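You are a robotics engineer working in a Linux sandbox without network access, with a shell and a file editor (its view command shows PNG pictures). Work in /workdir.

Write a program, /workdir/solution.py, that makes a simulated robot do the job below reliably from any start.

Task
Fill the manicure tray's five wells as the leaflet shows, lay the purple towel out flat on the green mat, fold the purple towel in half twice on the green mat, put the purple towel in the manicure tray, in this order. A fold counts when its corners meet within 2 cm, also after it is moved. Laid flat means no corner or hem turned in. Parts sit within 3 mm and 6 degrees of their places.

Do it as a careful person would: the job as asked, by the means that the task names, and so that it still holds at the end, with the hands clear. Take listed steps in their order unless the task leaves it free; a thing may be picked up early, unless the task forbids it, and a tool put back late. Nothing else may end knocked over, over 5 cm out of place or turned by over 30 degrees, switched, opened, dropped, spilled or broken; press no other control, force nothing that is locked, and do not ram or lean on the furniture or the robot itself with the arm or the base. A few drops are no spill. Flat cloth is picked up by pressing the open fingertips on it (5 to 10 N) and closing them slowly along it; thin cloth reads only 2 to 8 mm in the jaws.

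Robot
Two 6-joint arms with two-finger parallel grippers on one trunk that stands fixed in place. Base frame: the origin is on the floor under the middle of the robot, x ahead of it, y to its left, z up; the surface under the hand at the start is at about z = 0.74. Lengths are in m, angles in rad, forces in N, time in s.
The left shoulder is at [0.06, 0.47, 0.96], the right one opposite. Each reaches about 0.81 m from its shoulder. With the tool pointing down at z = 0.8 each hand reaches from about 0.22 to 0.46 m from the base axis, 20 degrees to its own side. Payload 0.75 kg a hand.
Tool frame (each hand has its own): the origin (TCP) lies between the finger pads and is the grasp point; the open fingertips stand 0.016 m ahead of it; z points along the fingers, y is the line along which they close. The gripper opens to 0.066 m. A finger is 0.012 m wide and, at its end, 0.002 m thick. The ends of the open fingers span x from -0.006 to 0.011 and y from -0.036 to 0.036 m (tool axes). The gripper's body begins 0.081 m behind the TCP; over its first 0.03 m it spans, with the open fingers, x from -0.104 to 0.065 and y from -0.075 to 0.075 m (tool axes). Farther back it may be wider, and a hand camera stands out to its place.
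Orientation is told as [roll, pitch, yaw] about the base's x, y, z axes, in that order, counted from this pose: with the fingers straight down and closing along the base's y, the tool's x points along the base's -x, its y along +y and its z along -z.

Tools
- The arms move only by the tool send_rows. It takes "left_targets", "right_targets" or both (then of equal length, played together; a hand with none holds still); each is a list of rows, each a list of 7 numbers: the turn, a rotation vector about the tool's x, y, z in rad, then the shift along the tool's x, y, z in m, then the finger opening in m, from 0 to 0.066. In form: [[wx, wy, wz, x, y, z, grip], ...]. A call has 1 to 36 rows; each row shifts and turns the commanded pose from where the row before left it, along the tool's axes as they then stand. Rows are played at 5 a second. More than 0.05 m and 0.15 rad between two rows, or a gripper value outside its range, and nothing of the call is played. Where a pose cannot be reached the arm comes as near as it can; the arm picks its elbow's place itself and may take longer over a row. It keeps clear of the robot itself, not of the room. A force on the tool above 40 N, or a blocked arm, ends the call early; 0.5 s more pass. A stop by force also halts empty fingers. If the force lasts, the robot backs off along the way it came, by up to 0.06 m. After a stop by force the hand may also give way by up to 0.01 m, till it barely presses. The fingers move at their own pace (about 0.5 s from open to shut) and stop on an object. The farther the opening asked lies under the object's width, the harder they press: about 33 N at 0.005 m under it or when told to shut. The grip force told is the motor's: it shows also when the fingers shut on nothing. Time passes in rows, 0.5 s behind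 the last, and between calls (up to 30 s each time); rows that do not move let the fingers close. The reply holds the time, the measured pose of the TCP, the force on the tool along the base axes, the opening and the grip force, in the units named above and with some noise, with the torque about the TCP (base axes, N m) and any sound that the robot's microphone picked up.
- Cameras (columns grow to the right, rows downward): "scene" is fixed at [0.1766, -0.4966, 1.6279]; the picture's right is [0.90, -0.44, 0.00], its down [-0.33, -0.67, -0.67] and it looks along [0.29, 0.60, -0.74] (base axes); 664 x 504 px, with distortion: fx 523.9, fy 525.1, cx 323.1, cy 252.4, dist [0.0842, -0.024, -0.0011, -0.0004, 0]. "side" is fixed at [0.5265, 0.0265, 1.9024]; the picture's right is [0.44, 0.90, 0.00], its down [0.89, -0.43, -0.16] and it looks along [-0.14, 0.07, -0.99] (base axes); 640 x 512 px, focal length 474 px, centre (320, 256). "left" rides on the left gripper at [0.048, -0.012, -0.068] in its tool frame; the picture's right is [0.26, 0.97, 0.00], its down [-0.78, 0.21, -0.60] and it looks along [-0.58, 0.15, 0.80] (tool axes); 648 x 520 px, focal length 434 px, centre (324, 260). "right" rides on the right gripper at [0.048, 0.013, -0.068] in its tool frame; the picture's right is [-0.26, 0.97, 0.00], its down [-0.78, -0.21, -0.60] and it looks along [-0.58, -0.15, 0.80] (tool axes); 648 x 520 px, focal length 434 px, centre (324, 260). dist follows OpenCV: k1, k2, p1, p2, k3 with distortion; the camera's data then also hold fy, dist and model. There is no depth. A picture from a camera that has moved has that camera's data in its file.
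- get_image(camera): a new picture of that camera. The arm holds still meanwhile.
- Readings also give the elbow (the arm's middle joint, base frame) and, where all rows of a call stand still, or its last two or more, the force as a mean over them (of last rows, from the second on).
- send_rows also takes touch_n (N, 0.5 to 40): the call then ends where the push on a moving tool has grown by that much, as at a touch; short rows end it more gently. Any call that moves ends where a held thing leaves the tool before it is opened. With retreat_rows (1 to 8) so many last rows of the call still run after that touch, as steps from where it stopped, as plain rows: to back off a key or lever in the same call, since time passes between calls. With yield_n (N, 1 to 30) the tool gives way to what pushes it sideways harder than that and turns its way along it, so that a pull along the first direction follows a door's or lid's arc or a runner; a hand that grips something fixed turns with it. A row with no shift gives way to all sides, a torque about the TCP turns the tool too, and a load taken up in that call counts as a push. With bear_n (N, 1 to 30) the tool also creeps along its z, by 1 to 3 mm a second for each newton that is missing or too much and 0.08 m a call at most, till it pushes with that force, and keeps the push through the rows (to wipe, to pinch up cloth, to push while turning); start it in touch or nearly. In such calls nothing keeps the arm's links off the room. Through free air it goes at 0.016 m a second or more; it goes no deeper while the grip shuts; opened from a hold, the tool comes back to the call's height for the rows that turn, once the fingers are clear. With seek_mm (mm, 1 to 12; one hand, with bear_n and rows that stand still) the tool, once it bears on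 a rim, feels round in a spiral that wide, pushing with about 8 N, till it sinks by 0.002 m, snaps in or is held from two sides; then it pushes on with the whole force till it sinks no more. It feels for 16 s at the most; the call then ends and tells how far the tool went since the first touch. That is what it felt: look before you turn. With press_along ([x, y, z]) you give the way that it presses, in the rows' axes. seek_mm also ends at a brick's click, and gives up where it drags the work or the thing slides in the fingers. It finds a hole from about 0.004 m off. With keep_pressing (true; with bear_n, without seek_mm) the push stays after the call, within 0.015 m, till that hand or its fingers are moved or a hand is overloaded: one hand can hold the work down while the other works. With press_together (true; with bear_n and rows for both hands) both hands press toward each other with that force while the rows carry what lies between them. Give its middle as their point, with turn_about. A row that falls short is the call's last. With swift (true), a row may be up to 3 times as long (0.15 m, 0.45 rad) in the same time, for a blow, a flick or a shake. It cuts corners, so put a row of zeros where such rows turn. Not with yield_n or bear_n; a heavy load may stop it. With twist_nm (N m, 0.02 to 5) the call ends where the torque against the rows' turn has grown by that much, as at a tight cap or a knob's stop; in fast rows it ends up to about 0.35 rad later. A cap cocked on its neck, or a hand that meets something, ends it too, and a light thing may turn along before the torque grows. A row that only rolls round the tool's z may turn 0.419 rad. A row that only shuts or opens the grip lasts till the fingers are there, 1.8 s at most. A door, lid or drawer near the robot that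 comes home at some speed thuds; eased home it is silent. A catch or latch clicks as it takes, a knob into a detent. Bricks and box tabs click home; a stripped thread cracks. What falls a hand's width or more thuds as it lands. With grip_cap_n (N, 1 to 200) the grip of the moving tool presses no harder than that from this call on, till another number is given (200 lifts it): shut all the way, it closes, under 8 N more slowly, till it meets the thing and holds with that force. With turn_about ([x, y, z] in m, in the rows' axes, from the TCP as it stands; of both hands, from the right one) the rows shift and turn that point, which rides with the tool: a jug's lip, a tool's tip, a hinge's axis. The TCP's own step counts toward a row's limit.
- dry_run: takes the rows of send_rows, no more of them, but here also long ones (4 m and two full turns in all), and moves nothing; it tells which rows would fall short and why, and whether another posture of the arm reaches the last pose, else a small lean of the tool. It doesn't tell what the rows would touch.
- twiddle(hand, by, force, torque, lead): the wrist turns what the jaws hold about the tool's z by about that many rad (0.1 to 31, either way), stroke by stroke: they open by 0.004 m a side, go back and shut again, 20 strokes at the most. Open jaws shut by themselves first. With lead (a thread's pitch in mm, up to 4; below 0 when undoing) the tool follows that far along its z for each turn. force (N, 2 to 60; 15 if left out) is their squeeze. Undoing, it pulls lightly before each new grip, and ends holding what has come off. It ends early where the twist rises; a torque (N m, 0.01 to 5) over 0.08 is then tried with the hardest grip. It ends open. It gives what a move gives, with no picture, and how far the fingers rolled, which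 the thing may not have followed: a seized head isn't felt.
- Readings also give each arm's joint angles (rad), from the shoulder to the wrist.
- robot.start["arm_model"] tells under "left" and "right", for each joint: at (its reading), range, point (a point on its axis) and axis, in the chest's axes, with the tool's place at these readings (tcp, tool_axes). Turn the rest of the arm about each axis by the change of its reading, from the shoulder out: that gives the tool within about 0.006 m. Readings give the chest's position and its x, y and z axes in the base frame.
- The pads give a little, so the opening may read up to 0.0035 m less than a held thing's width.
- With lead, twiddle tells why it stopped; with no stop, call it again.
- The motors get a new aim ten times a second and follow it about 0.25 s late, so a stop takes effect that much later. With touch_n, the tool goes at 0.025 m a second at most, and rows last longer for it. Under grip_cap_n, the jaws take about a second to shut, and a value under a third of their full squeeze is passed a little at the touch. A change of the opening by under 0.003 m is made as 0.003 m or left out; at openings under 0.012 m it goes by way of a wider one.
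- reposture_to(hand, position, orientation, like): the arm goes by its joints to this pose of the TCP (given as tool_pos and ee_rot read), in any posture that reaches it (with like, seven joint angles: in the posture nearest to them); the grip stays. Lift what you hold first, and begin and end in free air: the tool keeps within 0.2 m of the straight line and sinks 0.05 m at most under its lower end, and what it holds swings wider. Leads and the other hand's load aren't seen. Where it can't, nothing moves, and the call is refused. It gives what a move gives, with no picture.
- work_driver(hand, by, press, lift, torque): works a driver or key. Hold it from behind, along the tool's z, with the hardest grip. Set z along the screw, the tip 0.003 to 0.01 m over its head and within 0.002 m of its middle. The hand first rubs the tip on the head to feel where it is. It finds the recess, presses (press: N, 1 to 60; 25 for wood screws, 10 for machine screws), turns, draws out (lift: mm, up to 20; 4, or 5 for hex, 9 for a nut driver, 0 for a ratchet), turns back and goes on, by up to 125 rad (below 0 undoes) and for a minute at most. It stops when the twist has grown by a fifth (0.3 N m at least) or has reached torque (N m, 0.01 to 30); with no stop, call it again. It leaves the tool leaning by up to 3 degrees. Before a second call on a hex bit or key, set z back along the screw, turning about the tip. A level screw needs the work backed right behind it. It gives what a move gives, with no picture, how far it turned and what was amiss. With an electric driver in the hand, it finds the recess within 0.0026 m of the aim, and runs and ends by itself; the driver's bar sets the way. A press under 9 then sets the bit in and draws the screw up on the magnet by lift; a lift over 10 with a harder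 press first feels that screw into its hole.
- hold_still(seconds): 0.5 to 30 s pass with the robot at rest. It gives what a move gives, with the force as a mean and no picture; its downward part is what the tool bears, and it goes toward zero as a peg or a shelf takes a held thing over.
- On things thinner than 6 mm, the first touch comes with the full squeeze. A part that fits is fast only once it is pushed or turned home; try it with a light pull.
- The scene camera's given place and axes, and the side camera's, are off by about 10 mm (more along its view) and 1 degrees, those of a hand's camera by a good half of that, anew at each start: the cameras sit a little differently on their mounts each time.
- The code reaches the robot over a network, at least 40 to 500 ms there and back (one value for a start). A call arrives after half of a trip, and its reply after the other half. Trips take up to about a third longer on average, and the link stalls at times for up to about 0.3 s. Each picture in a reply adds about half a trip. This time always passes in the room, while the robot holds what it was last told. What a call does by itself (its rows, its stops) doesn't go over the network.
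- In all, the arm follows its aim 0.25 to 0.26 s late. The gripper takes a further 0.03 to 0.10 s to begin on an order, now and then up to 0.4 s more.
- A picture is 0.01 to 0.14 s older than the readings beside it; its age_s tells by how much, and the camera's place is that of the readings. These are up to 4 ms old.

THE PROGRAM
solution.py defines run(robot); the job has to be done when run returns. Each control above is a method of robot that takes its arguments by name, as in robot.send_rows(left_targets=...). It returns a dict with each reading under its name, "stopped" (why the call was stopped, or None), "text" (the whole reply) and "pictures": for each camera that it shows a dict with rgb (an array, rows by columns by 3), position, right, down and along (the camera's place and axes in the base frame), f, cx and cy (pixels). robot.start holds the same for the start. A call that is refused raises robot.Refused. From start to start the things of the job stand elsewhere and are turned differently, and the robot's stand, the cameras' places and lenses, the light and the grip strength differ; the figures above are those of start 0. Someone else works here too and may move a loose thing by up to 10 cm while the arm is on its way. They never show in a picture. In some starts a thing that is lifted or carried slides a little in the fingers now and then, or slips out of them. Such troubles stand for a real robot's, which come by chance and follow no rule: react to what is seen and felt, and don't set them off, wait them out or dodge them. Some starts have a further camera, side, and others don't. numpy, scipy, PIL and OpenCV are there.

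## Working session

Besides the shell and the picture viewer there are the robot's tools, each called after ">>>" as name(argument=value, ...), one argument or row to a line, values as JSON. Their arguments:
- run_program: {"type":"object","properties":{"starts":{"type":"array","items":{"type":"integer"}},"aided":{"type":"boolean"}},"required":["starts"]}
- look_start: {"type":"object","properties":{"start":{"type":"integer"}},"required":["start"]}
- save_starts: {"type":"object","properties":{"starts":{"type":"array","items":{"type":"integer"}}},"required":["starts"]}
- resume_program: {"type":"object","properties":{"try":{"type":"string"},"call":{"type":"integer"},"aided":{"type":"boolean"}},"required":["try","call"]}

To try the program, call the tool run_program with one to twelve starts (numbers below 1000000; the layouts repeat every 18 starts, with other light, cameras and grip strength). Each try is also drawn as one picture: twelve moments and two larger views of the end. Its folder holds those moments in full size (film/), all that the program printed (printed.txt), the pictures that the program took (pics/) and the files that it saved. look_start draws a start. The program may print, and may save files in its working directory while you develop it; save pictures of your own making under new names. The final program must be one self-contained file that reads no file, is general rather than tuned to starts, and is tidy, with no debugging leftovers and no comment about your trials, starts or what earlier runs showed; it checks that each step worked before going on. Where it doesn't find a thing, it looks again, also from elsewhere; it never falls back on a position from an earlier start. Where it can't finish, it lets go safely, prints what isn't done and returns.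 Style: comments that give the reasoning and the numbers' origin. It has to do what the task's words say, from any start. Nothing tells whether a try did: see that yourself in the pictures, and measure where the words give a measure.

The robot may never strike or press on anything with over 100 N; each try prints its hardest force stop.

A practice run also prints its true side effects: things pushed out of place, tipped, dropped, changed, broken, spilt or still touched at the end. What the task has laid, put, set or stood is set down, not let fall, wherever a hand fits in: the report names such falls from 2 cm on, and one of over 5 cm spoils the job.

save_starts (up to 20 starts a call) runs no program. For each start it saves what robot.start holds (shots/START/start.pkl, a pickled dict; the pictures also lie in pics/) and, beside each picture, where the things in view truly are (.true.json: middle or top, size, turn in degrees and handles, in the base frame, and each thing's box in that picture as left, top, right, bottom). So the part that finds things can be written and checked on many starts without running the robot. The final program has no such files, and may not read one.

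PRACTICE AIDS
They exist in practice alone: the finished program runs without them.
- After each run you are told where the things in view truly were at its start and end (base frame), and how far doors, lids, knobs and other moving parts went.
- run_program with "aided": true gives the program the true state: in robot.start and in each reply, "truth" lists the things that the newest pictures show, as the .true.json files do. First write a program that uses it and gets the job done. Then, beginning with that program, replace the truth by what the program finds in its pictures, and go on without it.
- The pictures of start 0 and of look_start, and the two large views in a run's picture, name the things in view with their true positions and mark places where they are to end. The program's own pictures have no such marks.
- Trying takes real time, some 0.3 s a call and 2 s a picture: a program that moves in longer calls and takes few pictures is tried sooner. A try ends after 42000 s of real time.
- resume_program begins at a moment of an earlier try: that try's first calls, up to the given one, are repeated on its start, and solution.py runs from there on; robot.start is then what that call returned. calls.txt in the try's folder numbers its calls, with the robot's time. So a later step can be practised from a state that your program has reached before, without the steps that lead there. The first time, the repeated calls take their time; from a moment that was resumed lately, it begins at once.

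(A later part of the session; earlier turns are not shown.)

```bash
cd /workdir && wc -l src/*.py && cat mk.sh && cat ed.py && cat src/d_rig.py
```

```text
   181 src/a_kin.py
   215 src/b_view.py
   261 src/c_calib.py
   202 src/d_rig.py
   275 src/e_parts.py
   278 src/f_bench.py
   434 src/g_filling.py
   432 src/h_cloth.py
   372 src/i_towel.py
    25 src/j_job.py
  2675 total
#!/bin/sh
cd /workdir; cat src/*.py exp/dbg.py exp/$1.py > solution.py; python3 -c "exec(open('solution.py').read())"; date
class Ed:
    def __init__(s,f): s.f='/workdir/src/'+f; s.s=open(s.f).read()
    def __enter__(s): return s
    def __exit__(s,t,*a):
        if t is None: open(s.f,'w').write(s.s)
    def __call__(s,a,b):
        assert s.s.count(a)==1,(s.s.count(a),a)
        s.s=s.s.replace(a,b)
    def between(s,a,b,new):
        assert s.s.count(a)==1,(s.s.count(a),a)
        i=s.s.index(a);j=s.s.index(b,i+1) if b else len(s.s);s.s=s.s[:i]+new+s.s[j:]


# ======================================================================================
# Moving the arms
# ======================================================================================

OTHER = {"left": "right", "right": "left"}
SOFTNESS = np.array([0, 0.0025, 0.0023, 0.023, 0.01, 0])   # rad per N m by which each joint reads off its command


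class Setback(Exception):
    """A step went wrong in a way that a fresh look and a new attempt may mend."""


class Failure(Exception):
    """The job cannot be finished."""


def box_points(low, high, spacing):
    """Points that cover the surface of a box."""
    axes = [np.linspace(a, b, max(2, int(round((b - a) / spacing)) + 1)) for a, b in zip(low, high)]
    points = np.stack(np.meshgrid(*axes), axis=-1).reshape(-1, 3)
    return points[np.any((points == low) | (points == high), axis=1)]


def finger_points():
    points = []
    for z in (0.016, 0.010, 0.003, -0.005, -0.014, -0.024, -0.034, -0.045, -0.057, -0.07):
        x0, x1, y0, y1 = (np.interp(-z, -FINGER[:, 0], FINGER[:, i]) for i in range(1, 5))
        points += [[x, y, z] for x in np.linspace(x0, x1, 2 + int((x1 - x0) / 0.011)) for y in (y0, y1)]
    return np.array(points)


# The rigid parts of a hand in its tool frame, measured in the other hand's pictures:
# rail, motor and wrist, the bracket on one side, the camera on the other.
HAND_BOXES = (((-0.025, -0.075, -0.105), (0.025, 0.075, -0.081)), ((-0.035, -0.035, -0.235), (0.035, 0.035, -0.105)),
              ((-0.106, -0.028, -0.148), (-0.05, 0.028, -0.103)), ((0.04, -0.025, -0.092), (0.066, 0.025, -0.068)))
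HAND_POINTS = np.vstack([box_points(low, high, 0.024) for low, high in HAND_BOXES])
FINGER_POINTS = finger_points()
ELBOW_POINTS = 0.06 * np.vstack([np.eye(3)[:2], -np.eye(3)[:2]])


def jaw_points(width):
    one = FINGER_POINTS + [0, width / 2, 0]
    return np.vstack([one, one * [1, -1, 1]])


def arm_points(side, tool):
    """Points on the hand, without its fingers, on the forearm's underside and flanks, and round the elbow."""
    q = joints_for(side, tool)
    elbow = SHOULDER[side] + turn_z(MIRROR[side] * q[0]) @ turn([0, q[1], 0]) @ UPPER_ARM
    spine = np.linspace(tool.outer([0, 0, -HAND]), elbow, 10)[:7]
    flank = 0.04 * at_height(left_of(outward(side, elbow)), 0.0)
    return np.vstack([tool.outer(HAND_POINTS), spine - 0.035 * UP, spine + flank, spine - flank, elbow + ELBOW_POINTS])


def box_distance(points, low, high):
    beyond = np.maximum(np.asarray(low) - points, points - np.asarray(high))
    return norm(np.maximum(beyond, 0)) + np.minimum(beyond.max(axis=-1), 0)


class Rig:
    """The robot, driven by true tool poses in the table's frame."""

    def __init__(self, robot):
        self.robot, self.reply = robot, robot.start
        self.cal = Calibration(robot.start)
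        self.fixed_cameras = [name for name in robot.start["pictures"] if name not in SHOULDER]
        self.command = {side: read_pose(self.reply, side) for side in SHOULDER}   # rows count from this
        self.aim = dict(self.command)                          # where each tool is meant to be
        self.trim = {side: np.zeros(6) for side in SHOULDER}   # extra command that overcomes friction
        self.grip = {side: OPEN for side in SHOULDER}
        self.adrift = set(SHOULDER)                            # arms whose command is only guessed
        self.gains = {}

    # ---- sensing ----

    def tool(self, side):
        return self.cal.true_tool(side, read_pose(self.reply, side), read_joints(self.reply, side))

    def width(self, side):
        return self.reply[side + "_width"]

    def look(self, camera, picture=None):
        picture = picture or self.robot.get_image(camera=camera)["pictures"][camera]
        view = View(camera, picture, self.gains.get(camera))
        self.gains[camera] = view.gains
        if camera in SHOULDER:
            view.joints = read_joints(self.reply, camera)
            self.hide_fingers(view, self.width(camera))
        view.pose, view.tray = self.cal.camera_pose(view), self.cal.frame("tray")
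        for side in SHOULDER.keys() - {camera}:
            self._hide_arm(view, side)
        return view

    def hide_fingers(self, view, width):
        for sign in (-1, 1):
            for i in range(4):
                corners = view.project(finger_corners(FINGER[i:i + 2], width, sign), self.cal.mount[view.camera])
                view.hidden |= grown(hull_mask(view.shape, corners), 3 if i == 0 else 8)

    def _hide_arm(self, view, side):
        tool = self.tool(side)
        joints = joint_frames(side, read_joints(self.reply, side))[0]
        cube = box_points([-0.045] * 3, [0.045] * 3, 1)
        solids = [tool.outer(box_points(low, high, 1)) for low, high in HAND_BOXES]
        solids += [tool.outer(finger_corners(FINGER, self.width(side), sign)) for sign in (-1, 1)]
        solids += [np.vstack([cube + joints[i], cube + joints[i + 1]]) for i in (1, 2)]
        mask = np.zeros(view.shape, bool)
        for solid in solids:
            if view.pose.inner(solid)[:, 2].min() > 0.03:
                mask |= hull_mask(view.shape, view.project(solid))
        view.hidden |= grown(mask, 3)

    # ---- moving ----

    def follow(self, paths, step=0.03, grips=None, rest=0, **options):
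        """Take one or both tools through their lists of poses, in step with each other.

        `step` is the most metres per row, `grips` the openings to reach evenly on the way,
        and `rest` the number of still rows at the end.
        """
        for side in paths:
            if read_joints(self.reply, side)[2] < JOINT_LOW[2]:   # the elbow is straight, or bent the wrong way
                self.refresh_command(side, 0.04)
        lines = {side: [self.command[side]] + [self._command_for(side, pose) for pose in path] for side, path in paths.items()}
        # Rows that each leg needs; a row may turn by 0.15 rad at the most.
        legs = np.max([[max(norm(b.p - a.p) / step, norm(a.twist_to(b)[:3]) / min(0.14, 8 * step), 1e-6)
                        for a, b in zip(line, line[1:])] for line in lines.values()], axis=0)
        stops = np.r_[0, np.cumsum(legs)]
        count = int(np.ceil(stops[-1]))
        progress = np.interp(np.linspace(0, stops[-1], count + 1), stops, np.arange(len(stops)))
        rows = {}
        for side, line in lines.items():
            poses = [line[int(s)].blend(line[min(int(s) + 1, len(line) - 1)], s % 1) for s in progress]
            poses[1:-1] = [drawn_in(side, pose) for pose in poses[1:-1]]
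            openings = np.interp(progress[1:], [0, len(line) - 1], [self.grip[side], {**self.grip, **(grips or {})}[side]])
            moves = [a.inv() @ b for a, b in zip(poses, poses[1:])]
            rows[side] = [[*turn_of(move.R), *move.p, opening] for move, opening in zip(moves, openings)]
            rows[side] += [[0.0] * 6 + [openings[-1]]] * rest
            self.command[side], self.aim[side] = line[-1], paths[side][-1]
        self._play(rows, options)

    def _command_for(self, side, tool):
        """What to command so that the tool is at a pose once the arm has sagged under its weight."""
        read = self.cal.reading_for(side, tool)
        q = joints_for(side, read)
        frames = joint_frames(side, q)
        sag = frames[2].twist_to(joint_frames(side, q + SOFTNESS * gravity_torques(*frames))[2])
        return within_reach(side, read.nudged(self.trim[side] - sag))

    def set_jaws(self, openings, **options):
        """Run each named hand's jaws through its list of openings; the arms hold still."""
        self._play({side: [[0.0] * 6 + [opening] for opening in series] for side, series in openings.items()}, options)

    def _play(self, rows, options):
        for first in range(0, len(next(iter(rows.values()))), 36):   # a call takes 36 rows at the most
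            targets = {side + "_targets": np.array(part[first:first + 36], float).tolist() for side, part in rows.items()}
            self.reply = self.robot.send_rows(**targets, **options)
            self.grip.update({side: targets[side + "_targets"][-1][6] for side in rows})
            short = [key for key in self.reply if "out of reach" in key]
            if self.reply["stopped"] or short:
                for side in rows:
                    self.command[side], self.aim[side] = read_pose(self.reply, side), self.tool(side)
                    self.trim[side][:] = 0
                    self.adrift.add(side)
                if self.reply["stopped"]:
                    raise Setback(f"the move was stopped: {self.reply['stopped']}")

    def move(self, side, pose, step=0.03, **options):
        self.follow({side: [pose]}, step, **options)

    def refresh_command(self, side, spare=0.004):
        """Make the commanded pose known by naming it outright, with that much of the arm's stretch to spare."""
        pose = within_reach(side, drawn_in(side, self.command[side], spare))
        with contextlib.suppress(self.robot.Refused):   # the guess is good to a centimetre, which the trim makes up for
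            self.reply = self.robot.reposture_to(
                hand=side, position=pose.p.tolist(), like=np.insert(joints_for(side, pose), 2, 0.0).tolist(),
                orientation=Rotation.from_matrix(pose.R @ DOWN_POSE).as_euler("xyz").tolist())
            self.command[side] = read_pose(self.reply, side) if self.reply["stopped"] else pose
            self.adrift = self.adrift | {side} if self.reply["stopped"] else self.adrift - {side}

    def miss(self, side):
        """The twist from where the tool is to where it is meant to be."""
        return self.tool(side).twist_to(self.aim[side])

    def retrim(self, side, gain=0.85):
        """Lean the command against the soft joints' lag, for the moves that follow."""
        limit = np.r_[[0.06] * 3, [0.025] * 3]
        self.trim[side] = np.clip(self.trim[side] + gain * self.miss(side), -limit, limit)

    def creep(self, goals, shares, step=0.02):
        """Go straight to the goals in stages, and trim after each.

        Friction holds a joint back by the same amount as long as it keeps its direction,
        so what one stage measures is right for the next.
        """
        starts = dict(self.aim)
        for share in shares:
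            self.follow({side: [starts[side].blend(goal, share)] for side, goal in goals.items()}, step)
            for side in goals:
                self.retrim(side)
```

```bash
cd /workdir && cat src/i_towel.py
```

```text
# ======================================================================================
# Steps 2 to 4: the towel
# ======================================================================================

INWARD = {side: np.array([0.0, MIRROR[side]]) for side in SHOULDER}   # from each hand towards the other
ATTEMPTS = 14    # cloth never falls the same way twice, so a poor fold is undone and made anew
MEET = 0.0185    # the 2 cm within which the corners have to meet, less the error of measuring
NEAREST = 0.23   # cloth that hangs nearer than this would touch the robot's plinth
# Round the second fold the outer layer has half a circle of one layer's thickness farther to go, so its
# corners fall short of the inner ones. Jaws that close SLANT radians askew for the first fold shift the
# layers by a third of that, which shares the shortfall out between the strip's two ends.
SHORTFALL, SLANT = 3 * LAYER, 0.2
SHIFT, ENDZ, DIP, LEAN, BULGE = 0.0, 0.02, 0.0, 0.5, 0.0


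def round_about(point, radius):
    return point[:2] + radius * circle(12)


def axes_of(corners):
    """The directions away from the robot and to the left, of corners that run anticlockwise from the near right."""
    along = unit(corners[2] + corners[3] - corners[0] - corners[1])
    return -left_of(along), along


class Towel:
    """Lays the towel out, folds it twice and puts it in the tray."""

    def __init__(self, bench):
        self.bench, self.rig, self.hands = bench, bench.rig, Hands(bench)
        self.last_seen = bench.mat.p if bench.heap is None else bench.heap.data.mean(axis=0)
        self.open_ground = np.array([max(bench.mat.p[0] - 0.085, 0.43), 0.0])   # both hands reach it, and the edge is far
        bench.heap = None

    def run(self):
        for _ in range(ATTEMPTS):
            try:
                self.put_down()
                strip = self.fold_lengthwise(self.lay_flat())
                self.stow(self.draw_near(self.fold_across(strip)))
                return
            except Setback as setback:
                print(f"towel: {setback}")
        raise Failure("the towel could not be folded neatly and put in the tray")

    def put_down(self):
        """Lower whatever is held to the mat and let go of it."""
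        hands = self.hands
        empty = [side for side in SHOULDER if side not in hands.holding or self.rig.width(side) < NO_CLOTH]
        if empty:
            hands.let_go({side: np.zeros(2) for side in empty})
            self.bench.travel({side: self.bench.hub(side) for side in empty})
        if hands.holding:
            nips = {side: np.maximum(hands.nip(side), [0, -1, MAT_Z + 0.36]) for side in hands.holding}
            middle = np.mean(list(nips.values()), axis=0)
            self.last_seen = np.array([self.bench.mat.p[0] - 0.04, 0.03, middle[2]])
            spots = {side: self.last_seen + 0.9 * (nip - middle) for side, nip in nips.items()}
            hands.carry({side: [nips[side], spot, at_height(spot, MAT_Z + 0.04)] for side, spot in spots.items()})
            hands.let_go({side: np.zeros(2) for side in spots})

    def see(self, spots, distance=0.4, z=MAT_Z + LAYER / 2):
        """The towel's footprint, looked for among the spots first, with all its rim seen twice if may be."""
        views = []
        for _ in range(4):
            views += self.hands.glance(spots, views, distance)
            try:
                shape = Footprint(views, z)
            except Setback:
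                views = self.bench.sweep()
                shape = Footprint(views, z)
            spots = shape.rim()
            if np.min(sum(view.shows(view.project(at_height(spots, z))) for view in views)) >= 2:
                break
        self.last_seen = shape.middle
        return shape

    def see_end(self, point, radius, z=MAT_Z + LAYER / 2):
        """The footprint round a point where the towel lies while a hand holds up the rest of it."""
        views = []
        for _ in range(2):
            views += self.hands.glance(round_about(point, radius), views, 0.28)
        return Footprint(views, z)

    # ---- laying out ----

    def lay_flat(self):
        """Drape the towel by a long hem until it is seen to lie flat on the mat. Returns its corners."""
        shape, drapes = self.see(round_about(self.last_seen, 0.17)), 0
        for _ in range(8):
            if self.lies_flat(shape):
                return shape.quad()
            hem = self.free_hem(shape) if shape.area > 0.7 * TOWEL.prod() and drapes < 3 else None
            if hem is None:
                shape, drapes = self.open_out(shape), 0
                hem = self.free_hem(shape)
            if hem is not None:
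                shape, drapes = self.spread(*hem), drapes + 1
        raise Setback("it would not lie flat")

    def lies_flat(self, shape):
        """A turned-in hem makes a side short, and a turned-in corner leaves the place bare where the hems meet."""
        corners = shape.quad()
        sides = norm(corners - np.roll(corners, -1, axis=0))
        return (shape.area > 0.96 * TOWEL.prod() and np.all(np.abs(sides - np.tile(TOWEL, 2)) < 0.012)
                and cdist(corners, shape.outline).min(axis=1).max() < 0.012
                and np.all(np.abs(self.bench.mat.inner(at_height(corners, 0.0))[:, :2]) < LANDMARKS["mat"][:2] / 2)
                and all(plan is not NO_PINCH for plan in self.ridge_plans(corners).values()))

    def free_hem(self, shape):
        """(pinch plans, span, face) for the best long hem that lies free from corner to corner, or None."""
        best = (np.inf, None)
        for right, left in itertools.permutations([corner for corner in shape.corners() if corner[2] < 2.4], 2):
            length = norm(left[0] - right[0])
            if left[0][1] - right[0][1] < 0.12 or not TOWEL[1] - 0.07 < length < TOWEL[1] + 0.025:
                continue
            share = shape.hem_share(right[0], left[0])
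            # Lifted by this hem, the side that is up now faces the way in which the cloth lies from it.
            face = 0.0 if (shape.middle - right[0]) @ left_of(left[0] - right[0]) < 0 else np.pi
            # The far edge of a towel that lies double is a fold and no hem.
            if share > 0.6 and (face == 0 or shape.area > 0.7 * TOWEL.prod()):
                plans = {side: self.hands.pinch_plan(side, *corner[:2], slack=0.7, ending=face)
                         for side, corner in (("left", left), ("right", right))}
                cost = (0.3 * sum(plan.cost for plan in plans.values()) - 2 * share + 20 * abs(length - TOWEL[1])
                        + max(left[2], 1.9) + max(right[2], 1.9) + 0.1 * face)
                if cost < best[0]:
                    best = (cost, (plans, min(length, TOWEL[1]) - 0.024, face))
        return best[1]

    def spread(self, plans, span, face):
        """Lift the towel by the ends of a long hem and drape it over the mat."""
        mat = self.bench.mat.p
        far = min(mat[0] + TOWEL[0] / 2, 0.685)   # the right arm reaches no corner beyond that
        middle = np.array([far - TOWEL[0] / 2, mat[1] - 0.01])
        self.hands.pinch(plans)
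        self.drape(span, TOWEL[0] - HELD, [far - 0.022, middle[1]], {side: face for side in SHOULDER})
        self.hands.let_go({side: unit([1.0, 0.0] - 0.5 * INWARD[side]) for side in SHOULDER})
        return self.see(middle + 0.75 * TOWEL * circle(4), 0.45)

    def drape(self, span, drop, end, faces):
        """Hang the cloth, `drop` long, between the hands and draw it over the table's front edge up to `end`.

        The edge strokes it smooth, and its free parts trail towards the robot.
        """
        def carry(*stops, **options):
            self.hands.carry({side: [at_height([x, end[1]] - INWARD[side] * (span - slack) / 2, MAT_Z + z)
                                     for x, z, slack in stops] for side in SHOULDER},
                             faces, {side: 0.55 * INWARD[side] for side in SHOULDER}, **options)

        front = self.bench.mat.p[0] + TABLE_FRONT
        before = max(front - 0.03, NEAREST)
        slack = max(0.02, span - norm(self.hands.nip("left") - self.hands.nip("right")))
        carry((front + 0.15, 0.2, slack), (front + 0.13, drop + 0.07, 0.02))
        carry((before, drop + 0.05, 0.0), rest=2)
        self.hands.spy("stretched", SHOULDER)
        shares = np.array([0.2, 0.4, 0.6, 0.75, 0.88])
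        radii = drop - 0.05 + shares * (end[0] - front - drop + 0.05)
        carry((before, drop - 0.05, 0.0), *zip(front + radii * np.sin(shares * np.pi / 2), radii * np.cos(shares * np.pi / 2),
                                               0 * shares), (end[0], 0.02, 0.0), step=0.018)
        self.hands.spy("draped", SHOULDER)

    def open_out(self, shape):
        """Turn a heap into two overlapping triangles, the upper one with a free long hem.

        However the towel is held, its lowest point is a corner; and held by a corner, its
        lowest point is the opposite one. Draped by those two, it folds along its diagonal.
        """
        hands = self.hands
        grips = [(side, hands.pinch_plan(side, point, inward, 2, slack=1.2), angle)
                 for point, inward, angle in shape.corners() for side in SHOULDER]
        if not grips:
            raise Setback("no place to take hold of it was found")
        side, plan, _ = min(grips, key=lambda grip: grip[1].cost + abs(grip[2] - 1.6) + np.random.uniform(0, 0.3))
        hands.pinch({side: plan})
        if norm(shape.middle - self.bench.tray.p[:2]) < 0.2:   # straight up, so as not to drag it over the bottles
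            hands.carry({side: [at_height(shape.middle, MAT_Z + z) for z in (0.17, 0.4)]})
        for _ in range(6):
            length = self.hang(side)
            self.take_lowest_corner(side, length)
            if length > norm(TOWEL) - 0.05:
                break
            hands.carry({side: [at_height(hands.nip(side)[:2] - 0.25 * length * INWARD[side], MAT_Z + 0.04)]},
                        leans={side: 0.5 * INWARD[side]})
            hands.let_go({side: -INWARD[side]})
            side = OTHER[side]
        else:
            raise Setback("it would not hang by one corner")
        drop = TOWEL.prod() / norm(TOWEL)
        end = np.array([self.bench.mat.p[0] + 0.06, 0.04])
        self.drape(length - HELD - 0.025, drop, end, self.facing_each_other())
        hands.let_go({side: -INWARD[side] for side in SHOULDER})
        return self.see(end + [[0, -0.25], [0, 0.25], [-drop, -0.1], [-drop, 0.1]], 0.45)

    def facing_each_other(self):
        """Faces that put a finger of each holding hand, whichever needs less of the wrist, towards the other hand."""
        return {side: -np.copysign(np.pi / 2, offset) for side, offset in self.hands.holding.items()}

    def hang(self, side):
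        """Let the towel hang free from one hand, and see with the other how far down it reaches."""
        hands, bench, other = self.hands, self.bench, OTHER[side]
        top = at_height(self.open_ground - 0.03 * INWARD[side], MAT_Z + norm(TOWEL) + 0.05)
        bench.travel({other: bench.hub(other)})
        hands.carry({side: [top + (hands.nip(side) - top) * [0.7, 0.7, 0.55], top]}, self.facing_each_other(), step=0.03)
        views = []
        for x, y in ((0.27, 0.36), (0.5, 0.3)):
            post = np.array([x, y * MIRROR[side], TRAVEL_Z])
            bench.travel({other: hands.pose_at(other, post, heading(top - post), 0.55 * unit((top - post)[:2]))}, rest=1)
            views.append(self.rig.look(other))
        views += bench.fixed_views()
        column = Grid(top - 0.14, top + 0.14, 0.008).xy.reshape(-1, 2)
        points = np.vstack([at_height(column, z) for z in np.arange(MAT_Z + 0.01, top[2] - 0.15, 0.008)])
        points = points[painted_share(views, [view.paint("purple") for view in views], points) > 0.9]
        if not len(points):
            raise Setback("it is not seen to hang from the hand")
        # The very tip is too thin and dark to show.
        return min(self.rig.tool(side).outer(NIP)[2] - points[:, 2].min() + 0.015, norm(TOWEL) - HELD)

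    def take_lowest_corner(self, side, length):
        """Trail the hanging towel so that its lowest corner comes to lie flat, and pinch that with the other hand."""
        hands, way, spot = self.hands, INWARD[side], self.open_ground
        stops = ((0.09, length), (-0.03, length - 0.05), (-0.12, length - 0.11), (-0.45 * length, 0.55 * length))
        hands.carry({side: [at_height(spot + y * way, MAT_Z + z) for y, z in stops]}, self.facing_each_other(),
                    {side: 0.4 * way}, step=0.022)
        corners = [corner for corner in self.see_end(spot, 0.1).corners()
                   if norm(corner[0] - spot) < 0.2 and corner[0][0] > self.bench.mat.p[0] + TABLE_FRONT + 0.04]
        if not corners:
            raise Setback("its lowest corner is not to be seen")
        point, inward, _ = max(corners, key=lambda corner: norm(corner[0] - hands.nip(side)[:2]) - 0.03 * max(corner[2], 1.8))
        hands.pinch({OTHER[side]: hands.pinch_plan(OTHER[side], point, inward, slack=1.2)})

    # ---- folding ----

    def ridge_plans(self, corners):
        """Pinches just inside the middles of the short hems."""
        away, along = axes_of(corners)
        middles = {"right": corners[:2].mean(axis=0), "left": corners[2:].mean(axis=0)}
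        return {side: self.hands.ridge_plan(side, middle + MIRROR[side] * 0.022 * along + SHIFT * away, towards(heading(away) - SLANT))
                for side, middle in middles.items()}

    def fold_lengthwise(self, corners):
        """Lift the towel by its middle line, so that it hangs double, and lay it down so. Returns the strip."""
        def carry(stops, lean, **options):
            hands.carry({side: [at_height([max(x, NEAREST), end[1]] - INWARD[side] * span / 2, MAT_Z + z) for x, z in stops]
                         for side in SHOULDER}, {side: -SLANT for side in SHOULDER},
                        {side: 0.3 * INWARD[side] + [lean, 0.0] for side in SHOULDER}, **options)

        hands, mat = self.hands, self.bench.mat.p
        end = np.array([max(mat[0] - 0.025, 0.46), mat[1] + 0.015])
        hands.pinch(self.ridge_plans(corners))
        span = norm(hands.nip("left") - hands.nip("right")) - 0.003
        carry([(corners[:, 0].mean(), 0.16), (end[0] - 0.24, 0.175)], 0.0, step=0.02, rest=2)
        hands.spy("hung", SHOULDER)
        # The hems touch down on a shallow slope, so that both of them trail and neither is tucked under.
        carry([(end[0] - 0.21 - 2 * DIP, 0.135 - DIP), (end[0] - 0.13, 0.1), (end[0] - 0.06, 0.06), (end[0], ENDZ)], -0.5, step=0.012)
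        hands.let_go({side: np.array([1.0, 0.0]) for side in SHOULDER})
        strip = self.see(end + [[-0.14, -0.2], [0, -0.2], [0, 0.2], [-0.14, 0.2]], 0.36, MAT_Z + 1.5 * LAYER)
        return strip.oblong(TOWEL * [0.5, 1], 0.025)   # the pinches leave bulges in the fold

    def fold_across(self, corners):
        """Bring the strip's left end over onto its right one. Returns the packet."""
        def carry(*stops):
            for x, share, z, lean in stops:
                hands.carry({side: [at_height(end + x * away + share * length * along, MAT_Z + z)]},
                            {side: heading(-along)}, {side: lean * along}, step=0.014)

        hands, side = self.hands, "left"
        away, along = axes_of(corners)
        hands.pinch({side: hands.pinch_plan(side, corners[3] + 0.053 * away, -along, 2, 0.1)})
        inset = 0.05 * away + 0.05 * along
        end = corners[0] + inset
        length = norm(end - hands.nip(side)[:2])
        carry((0, 0.93, 0.06, 0.3), (0.003, 0.8, 0.09, 0.6), (0.01, 0.6, 0.12, 0.6), (0.015, 0.45, 0.15, 0.5),
              (0.015, 0.33, 0.165, 0.4))
        hands.spy("high", [side])
        end = self.see_end(corners[0] + 0.03 * (away + along), 0.06, MAT_Z + 2 * LAYER).corner_near(corners[0], away, along)
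        end = end + inset
        self.bench.travel({OTHER[side]: self.bench.hub(OTHER[side])})
        carry((0.012, 0.17, 0.13, 0.2), (0.006, 0.06, 0.08, 0), (0, 0.015, 0.05, 0))
        hands.settle({side: at_height(end, MAT_Z + 0.024)})
        hands.let_go({side: -along})
        return self.see_packet(end + 0.025 * away + 0.05 * along)

    def draw_near(self, corners):
        """Slide the packet along the mat to where the left arm is stiff enough to pinch all four layers."""
        start = corners.mean(axis=0) + [0.0, 0.015]
        end = np.array([min(start[0], 0.47), self.bench.mat.p[1] + 0.14])
        self.hands.slide("left", start, end, 0.016)
        return self.see_packet(end - [0.0, 0.02])

    def see_packet(self, middle):
        """The corners of the twice folded towel's outline. A layer that has slipped away shows in it."""
        return self.see(round_about(middle, 0.12), 0.28, MAT_Z + 2 * LAYER).oblong(TOWEL / 2, 0.012)

    def loose_corners(self, corners):
        """Where the towel's own four corners lie, near the first corner of the packet's outline; the bottom one last."""
        bench, views = self.bench, []
        foot, inward = bench.ground(corners[0]), unit(corners[2] - corners[0])
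        frame = Pose(foot + UP * 3 * LAYER, turn_z(heading(axes_of(corners)[0])))
        for side, tool in (self.hands.close_posts("left", frame.p, inward)
                           + self.hands.low_posts(foot + at_height(0.012 * inward, 0.003), inward)):
            bench.travel({side: tool, OTHER[side]: bench.hub(OTHER[side])}, MAT_Z + 0.14, rest=1)
            views.append(self.rig.look(side))
        bench.register(views)
        found, bottom = find_corners(views[:3], frame), bottom_corner(views, frame, bench.ground)
        upper = found[found[:, 2] > -2 * LAYER]
        upper = upper[np.argsort(upper @ [0.7, 0.7, 1.0]), :2]
        # Top and bottom share the shortfall. If half of that is missing, the top corner was overlooked.
        if len(upper) < 2 or upper[-1, 1] + bottom[1] - 2 * upper[:-1, 1].min() < SHORTFALL / 2:
            raise Setback("its corners cannot be made out")
        return frame.outer(at_height(np.vstack([upper, bottom]), 0.0))[:, :2]

    # ---- putting away ----

    def berth(self, size):
        """Where in the tray the packet's loose corners are to lie, and the direction of its diagonal from there."""
        tray = self.bench.tray
        middle = tray.outer(at_height(np.mean(COMPARTMENT, axis=0), 0.0))[:2]
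        axes = tray.R[:2, :2] * np.sign(tray.R[:2, :2] @ size @ outward("left", middle)[:2])   # loose corners nearest
        # Most of the spare room goes to their side, so that they can be seen over the brim.
        return middle + axes @ (0.35 * (np.ptp(COMPARTMENT, axis=0) - size) - size / 2), unit(axes @ size)

    def lift_packet(self, corners, loose, height):
        """Lift the packet by its four loose corners, which keeps them together, until it hangs."""
        way, middle = unit(corners[2] - corners[0]), (loose.mean(axis=0) + loose[-1]) / 2
        corner = middle + way * ((loose - middle) @ way).min()
        plan = self.hands.pinch_plan("left", corner + 0.01 * way, way, 4, 0.25)
        if plan is not NO_PINCH:
            plan = plan._replace(shut=plan.shut.shifted(at_height(0.008 * plan.across, 0.0)))
        self.hands.pinch({"left": plan})
        self.swing_packet(corner, way, [(0.105, 0.12)], step=0.018)
        # Half way up, a layer that was missed still lies where it was. One that drops out later takes 1 to 2 mm with it.
        width, bared = self.rig.width("left"), at_height(round_about(corner + 0.04 * way, 0.008), MAT_Z + LAYER)
        for view in self.hands.glance(round_about(corner + 0.04 * way, 0.05), [], 0.28):
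            if painted_share([view], [view.paint("purple")], bared, 1).mean() > 0.5:
                raise Setback("its bottom layer was left behind")
        self.bench.travel({"right": self.bench.hub("right")})
        self.swing_packet(corner, way, [(0.175, 0.2), (0.235, 0.265), (0.235, height)], step=0.018)
        if self.rig.width("left") < width - 0.001:
            raise Setback("one of its layers has slipped out of the fingers")

    def swing_packet(self, corner, way, stops, lean=0.0, **options):
        """Carry the held corners through stops that are given as distance from a place along a way, and height."""
        self.hands.carry({"left": [at_height(corner + ahead * way - left_of(way) * (lean != 0) * BULGE * np.interp(z, [0.02, 0.12, 0.22], [0, 1, 0]), MAT_Z + z) for ahead, z in stops]},
                         {"left": heading(way)}, {"left": lean * way}, **options)

    def lay_packet(self, corner, way):
        """Trail the hanging packet down so that its loose corners come to lie at a place. Returns it, those first."""
        self.swing_packet(corner, way, [(0.22, 0.22), (0.175, 0.18), (0.115, 0.125), (0.06, 0.068)], LEAN, step=0.012)
        self.hands.settle({"left": self.bench.ground(corner + 0.034 * way) + UP * 0.022})
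        self.hands.let_go({"left": -0.6 * way})
        corners = self.see_packet(corner + 0.125 * way)
        return np.roll(corners, -np.argmin(corners @ way), axis=0)

    def stow(self, corners):
        bench = self.bench
        loose = self.loose_corners(corners)
        if pdist(loose).max() > MEET:
            raise Setback("its corners do not meet")
        if not bench.tray_in_place(self.hands.glance(round_about(bench.tray.p, 0.16), [], 0.4)):
            bench.sweep()
            bench.places = {part: bench.tray @ part.well for part in PARTS}
        goal, way = self.berth(np.array(axes_of(corners)) @ (corners[2] - corners[0]))
        self.lift_packet(corners, loose, 0.36)   # so it hangs clear of the bottles
        self.swing_packet(goal, way, [(0.22, 0.36)], step=0.02, rest=3)
        if not bench.tray_in_place([self.rig.look("left")] + bench.fixed_views()):
            raise Setback("the tray is no longer where it was")
        corners = self.lay_packet(goal, way)
        if box_distance(bench.tray.inner(at_height(corners, 0.0))[:, :2], *COMPARTMENT).max() > 0.015:
            raise Setback("it hangs over the tray's brim")
        if pdist(self.loose_corners(corners)).max() > MEET:
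            raise Setback("its corners have come apart in the tray")
```

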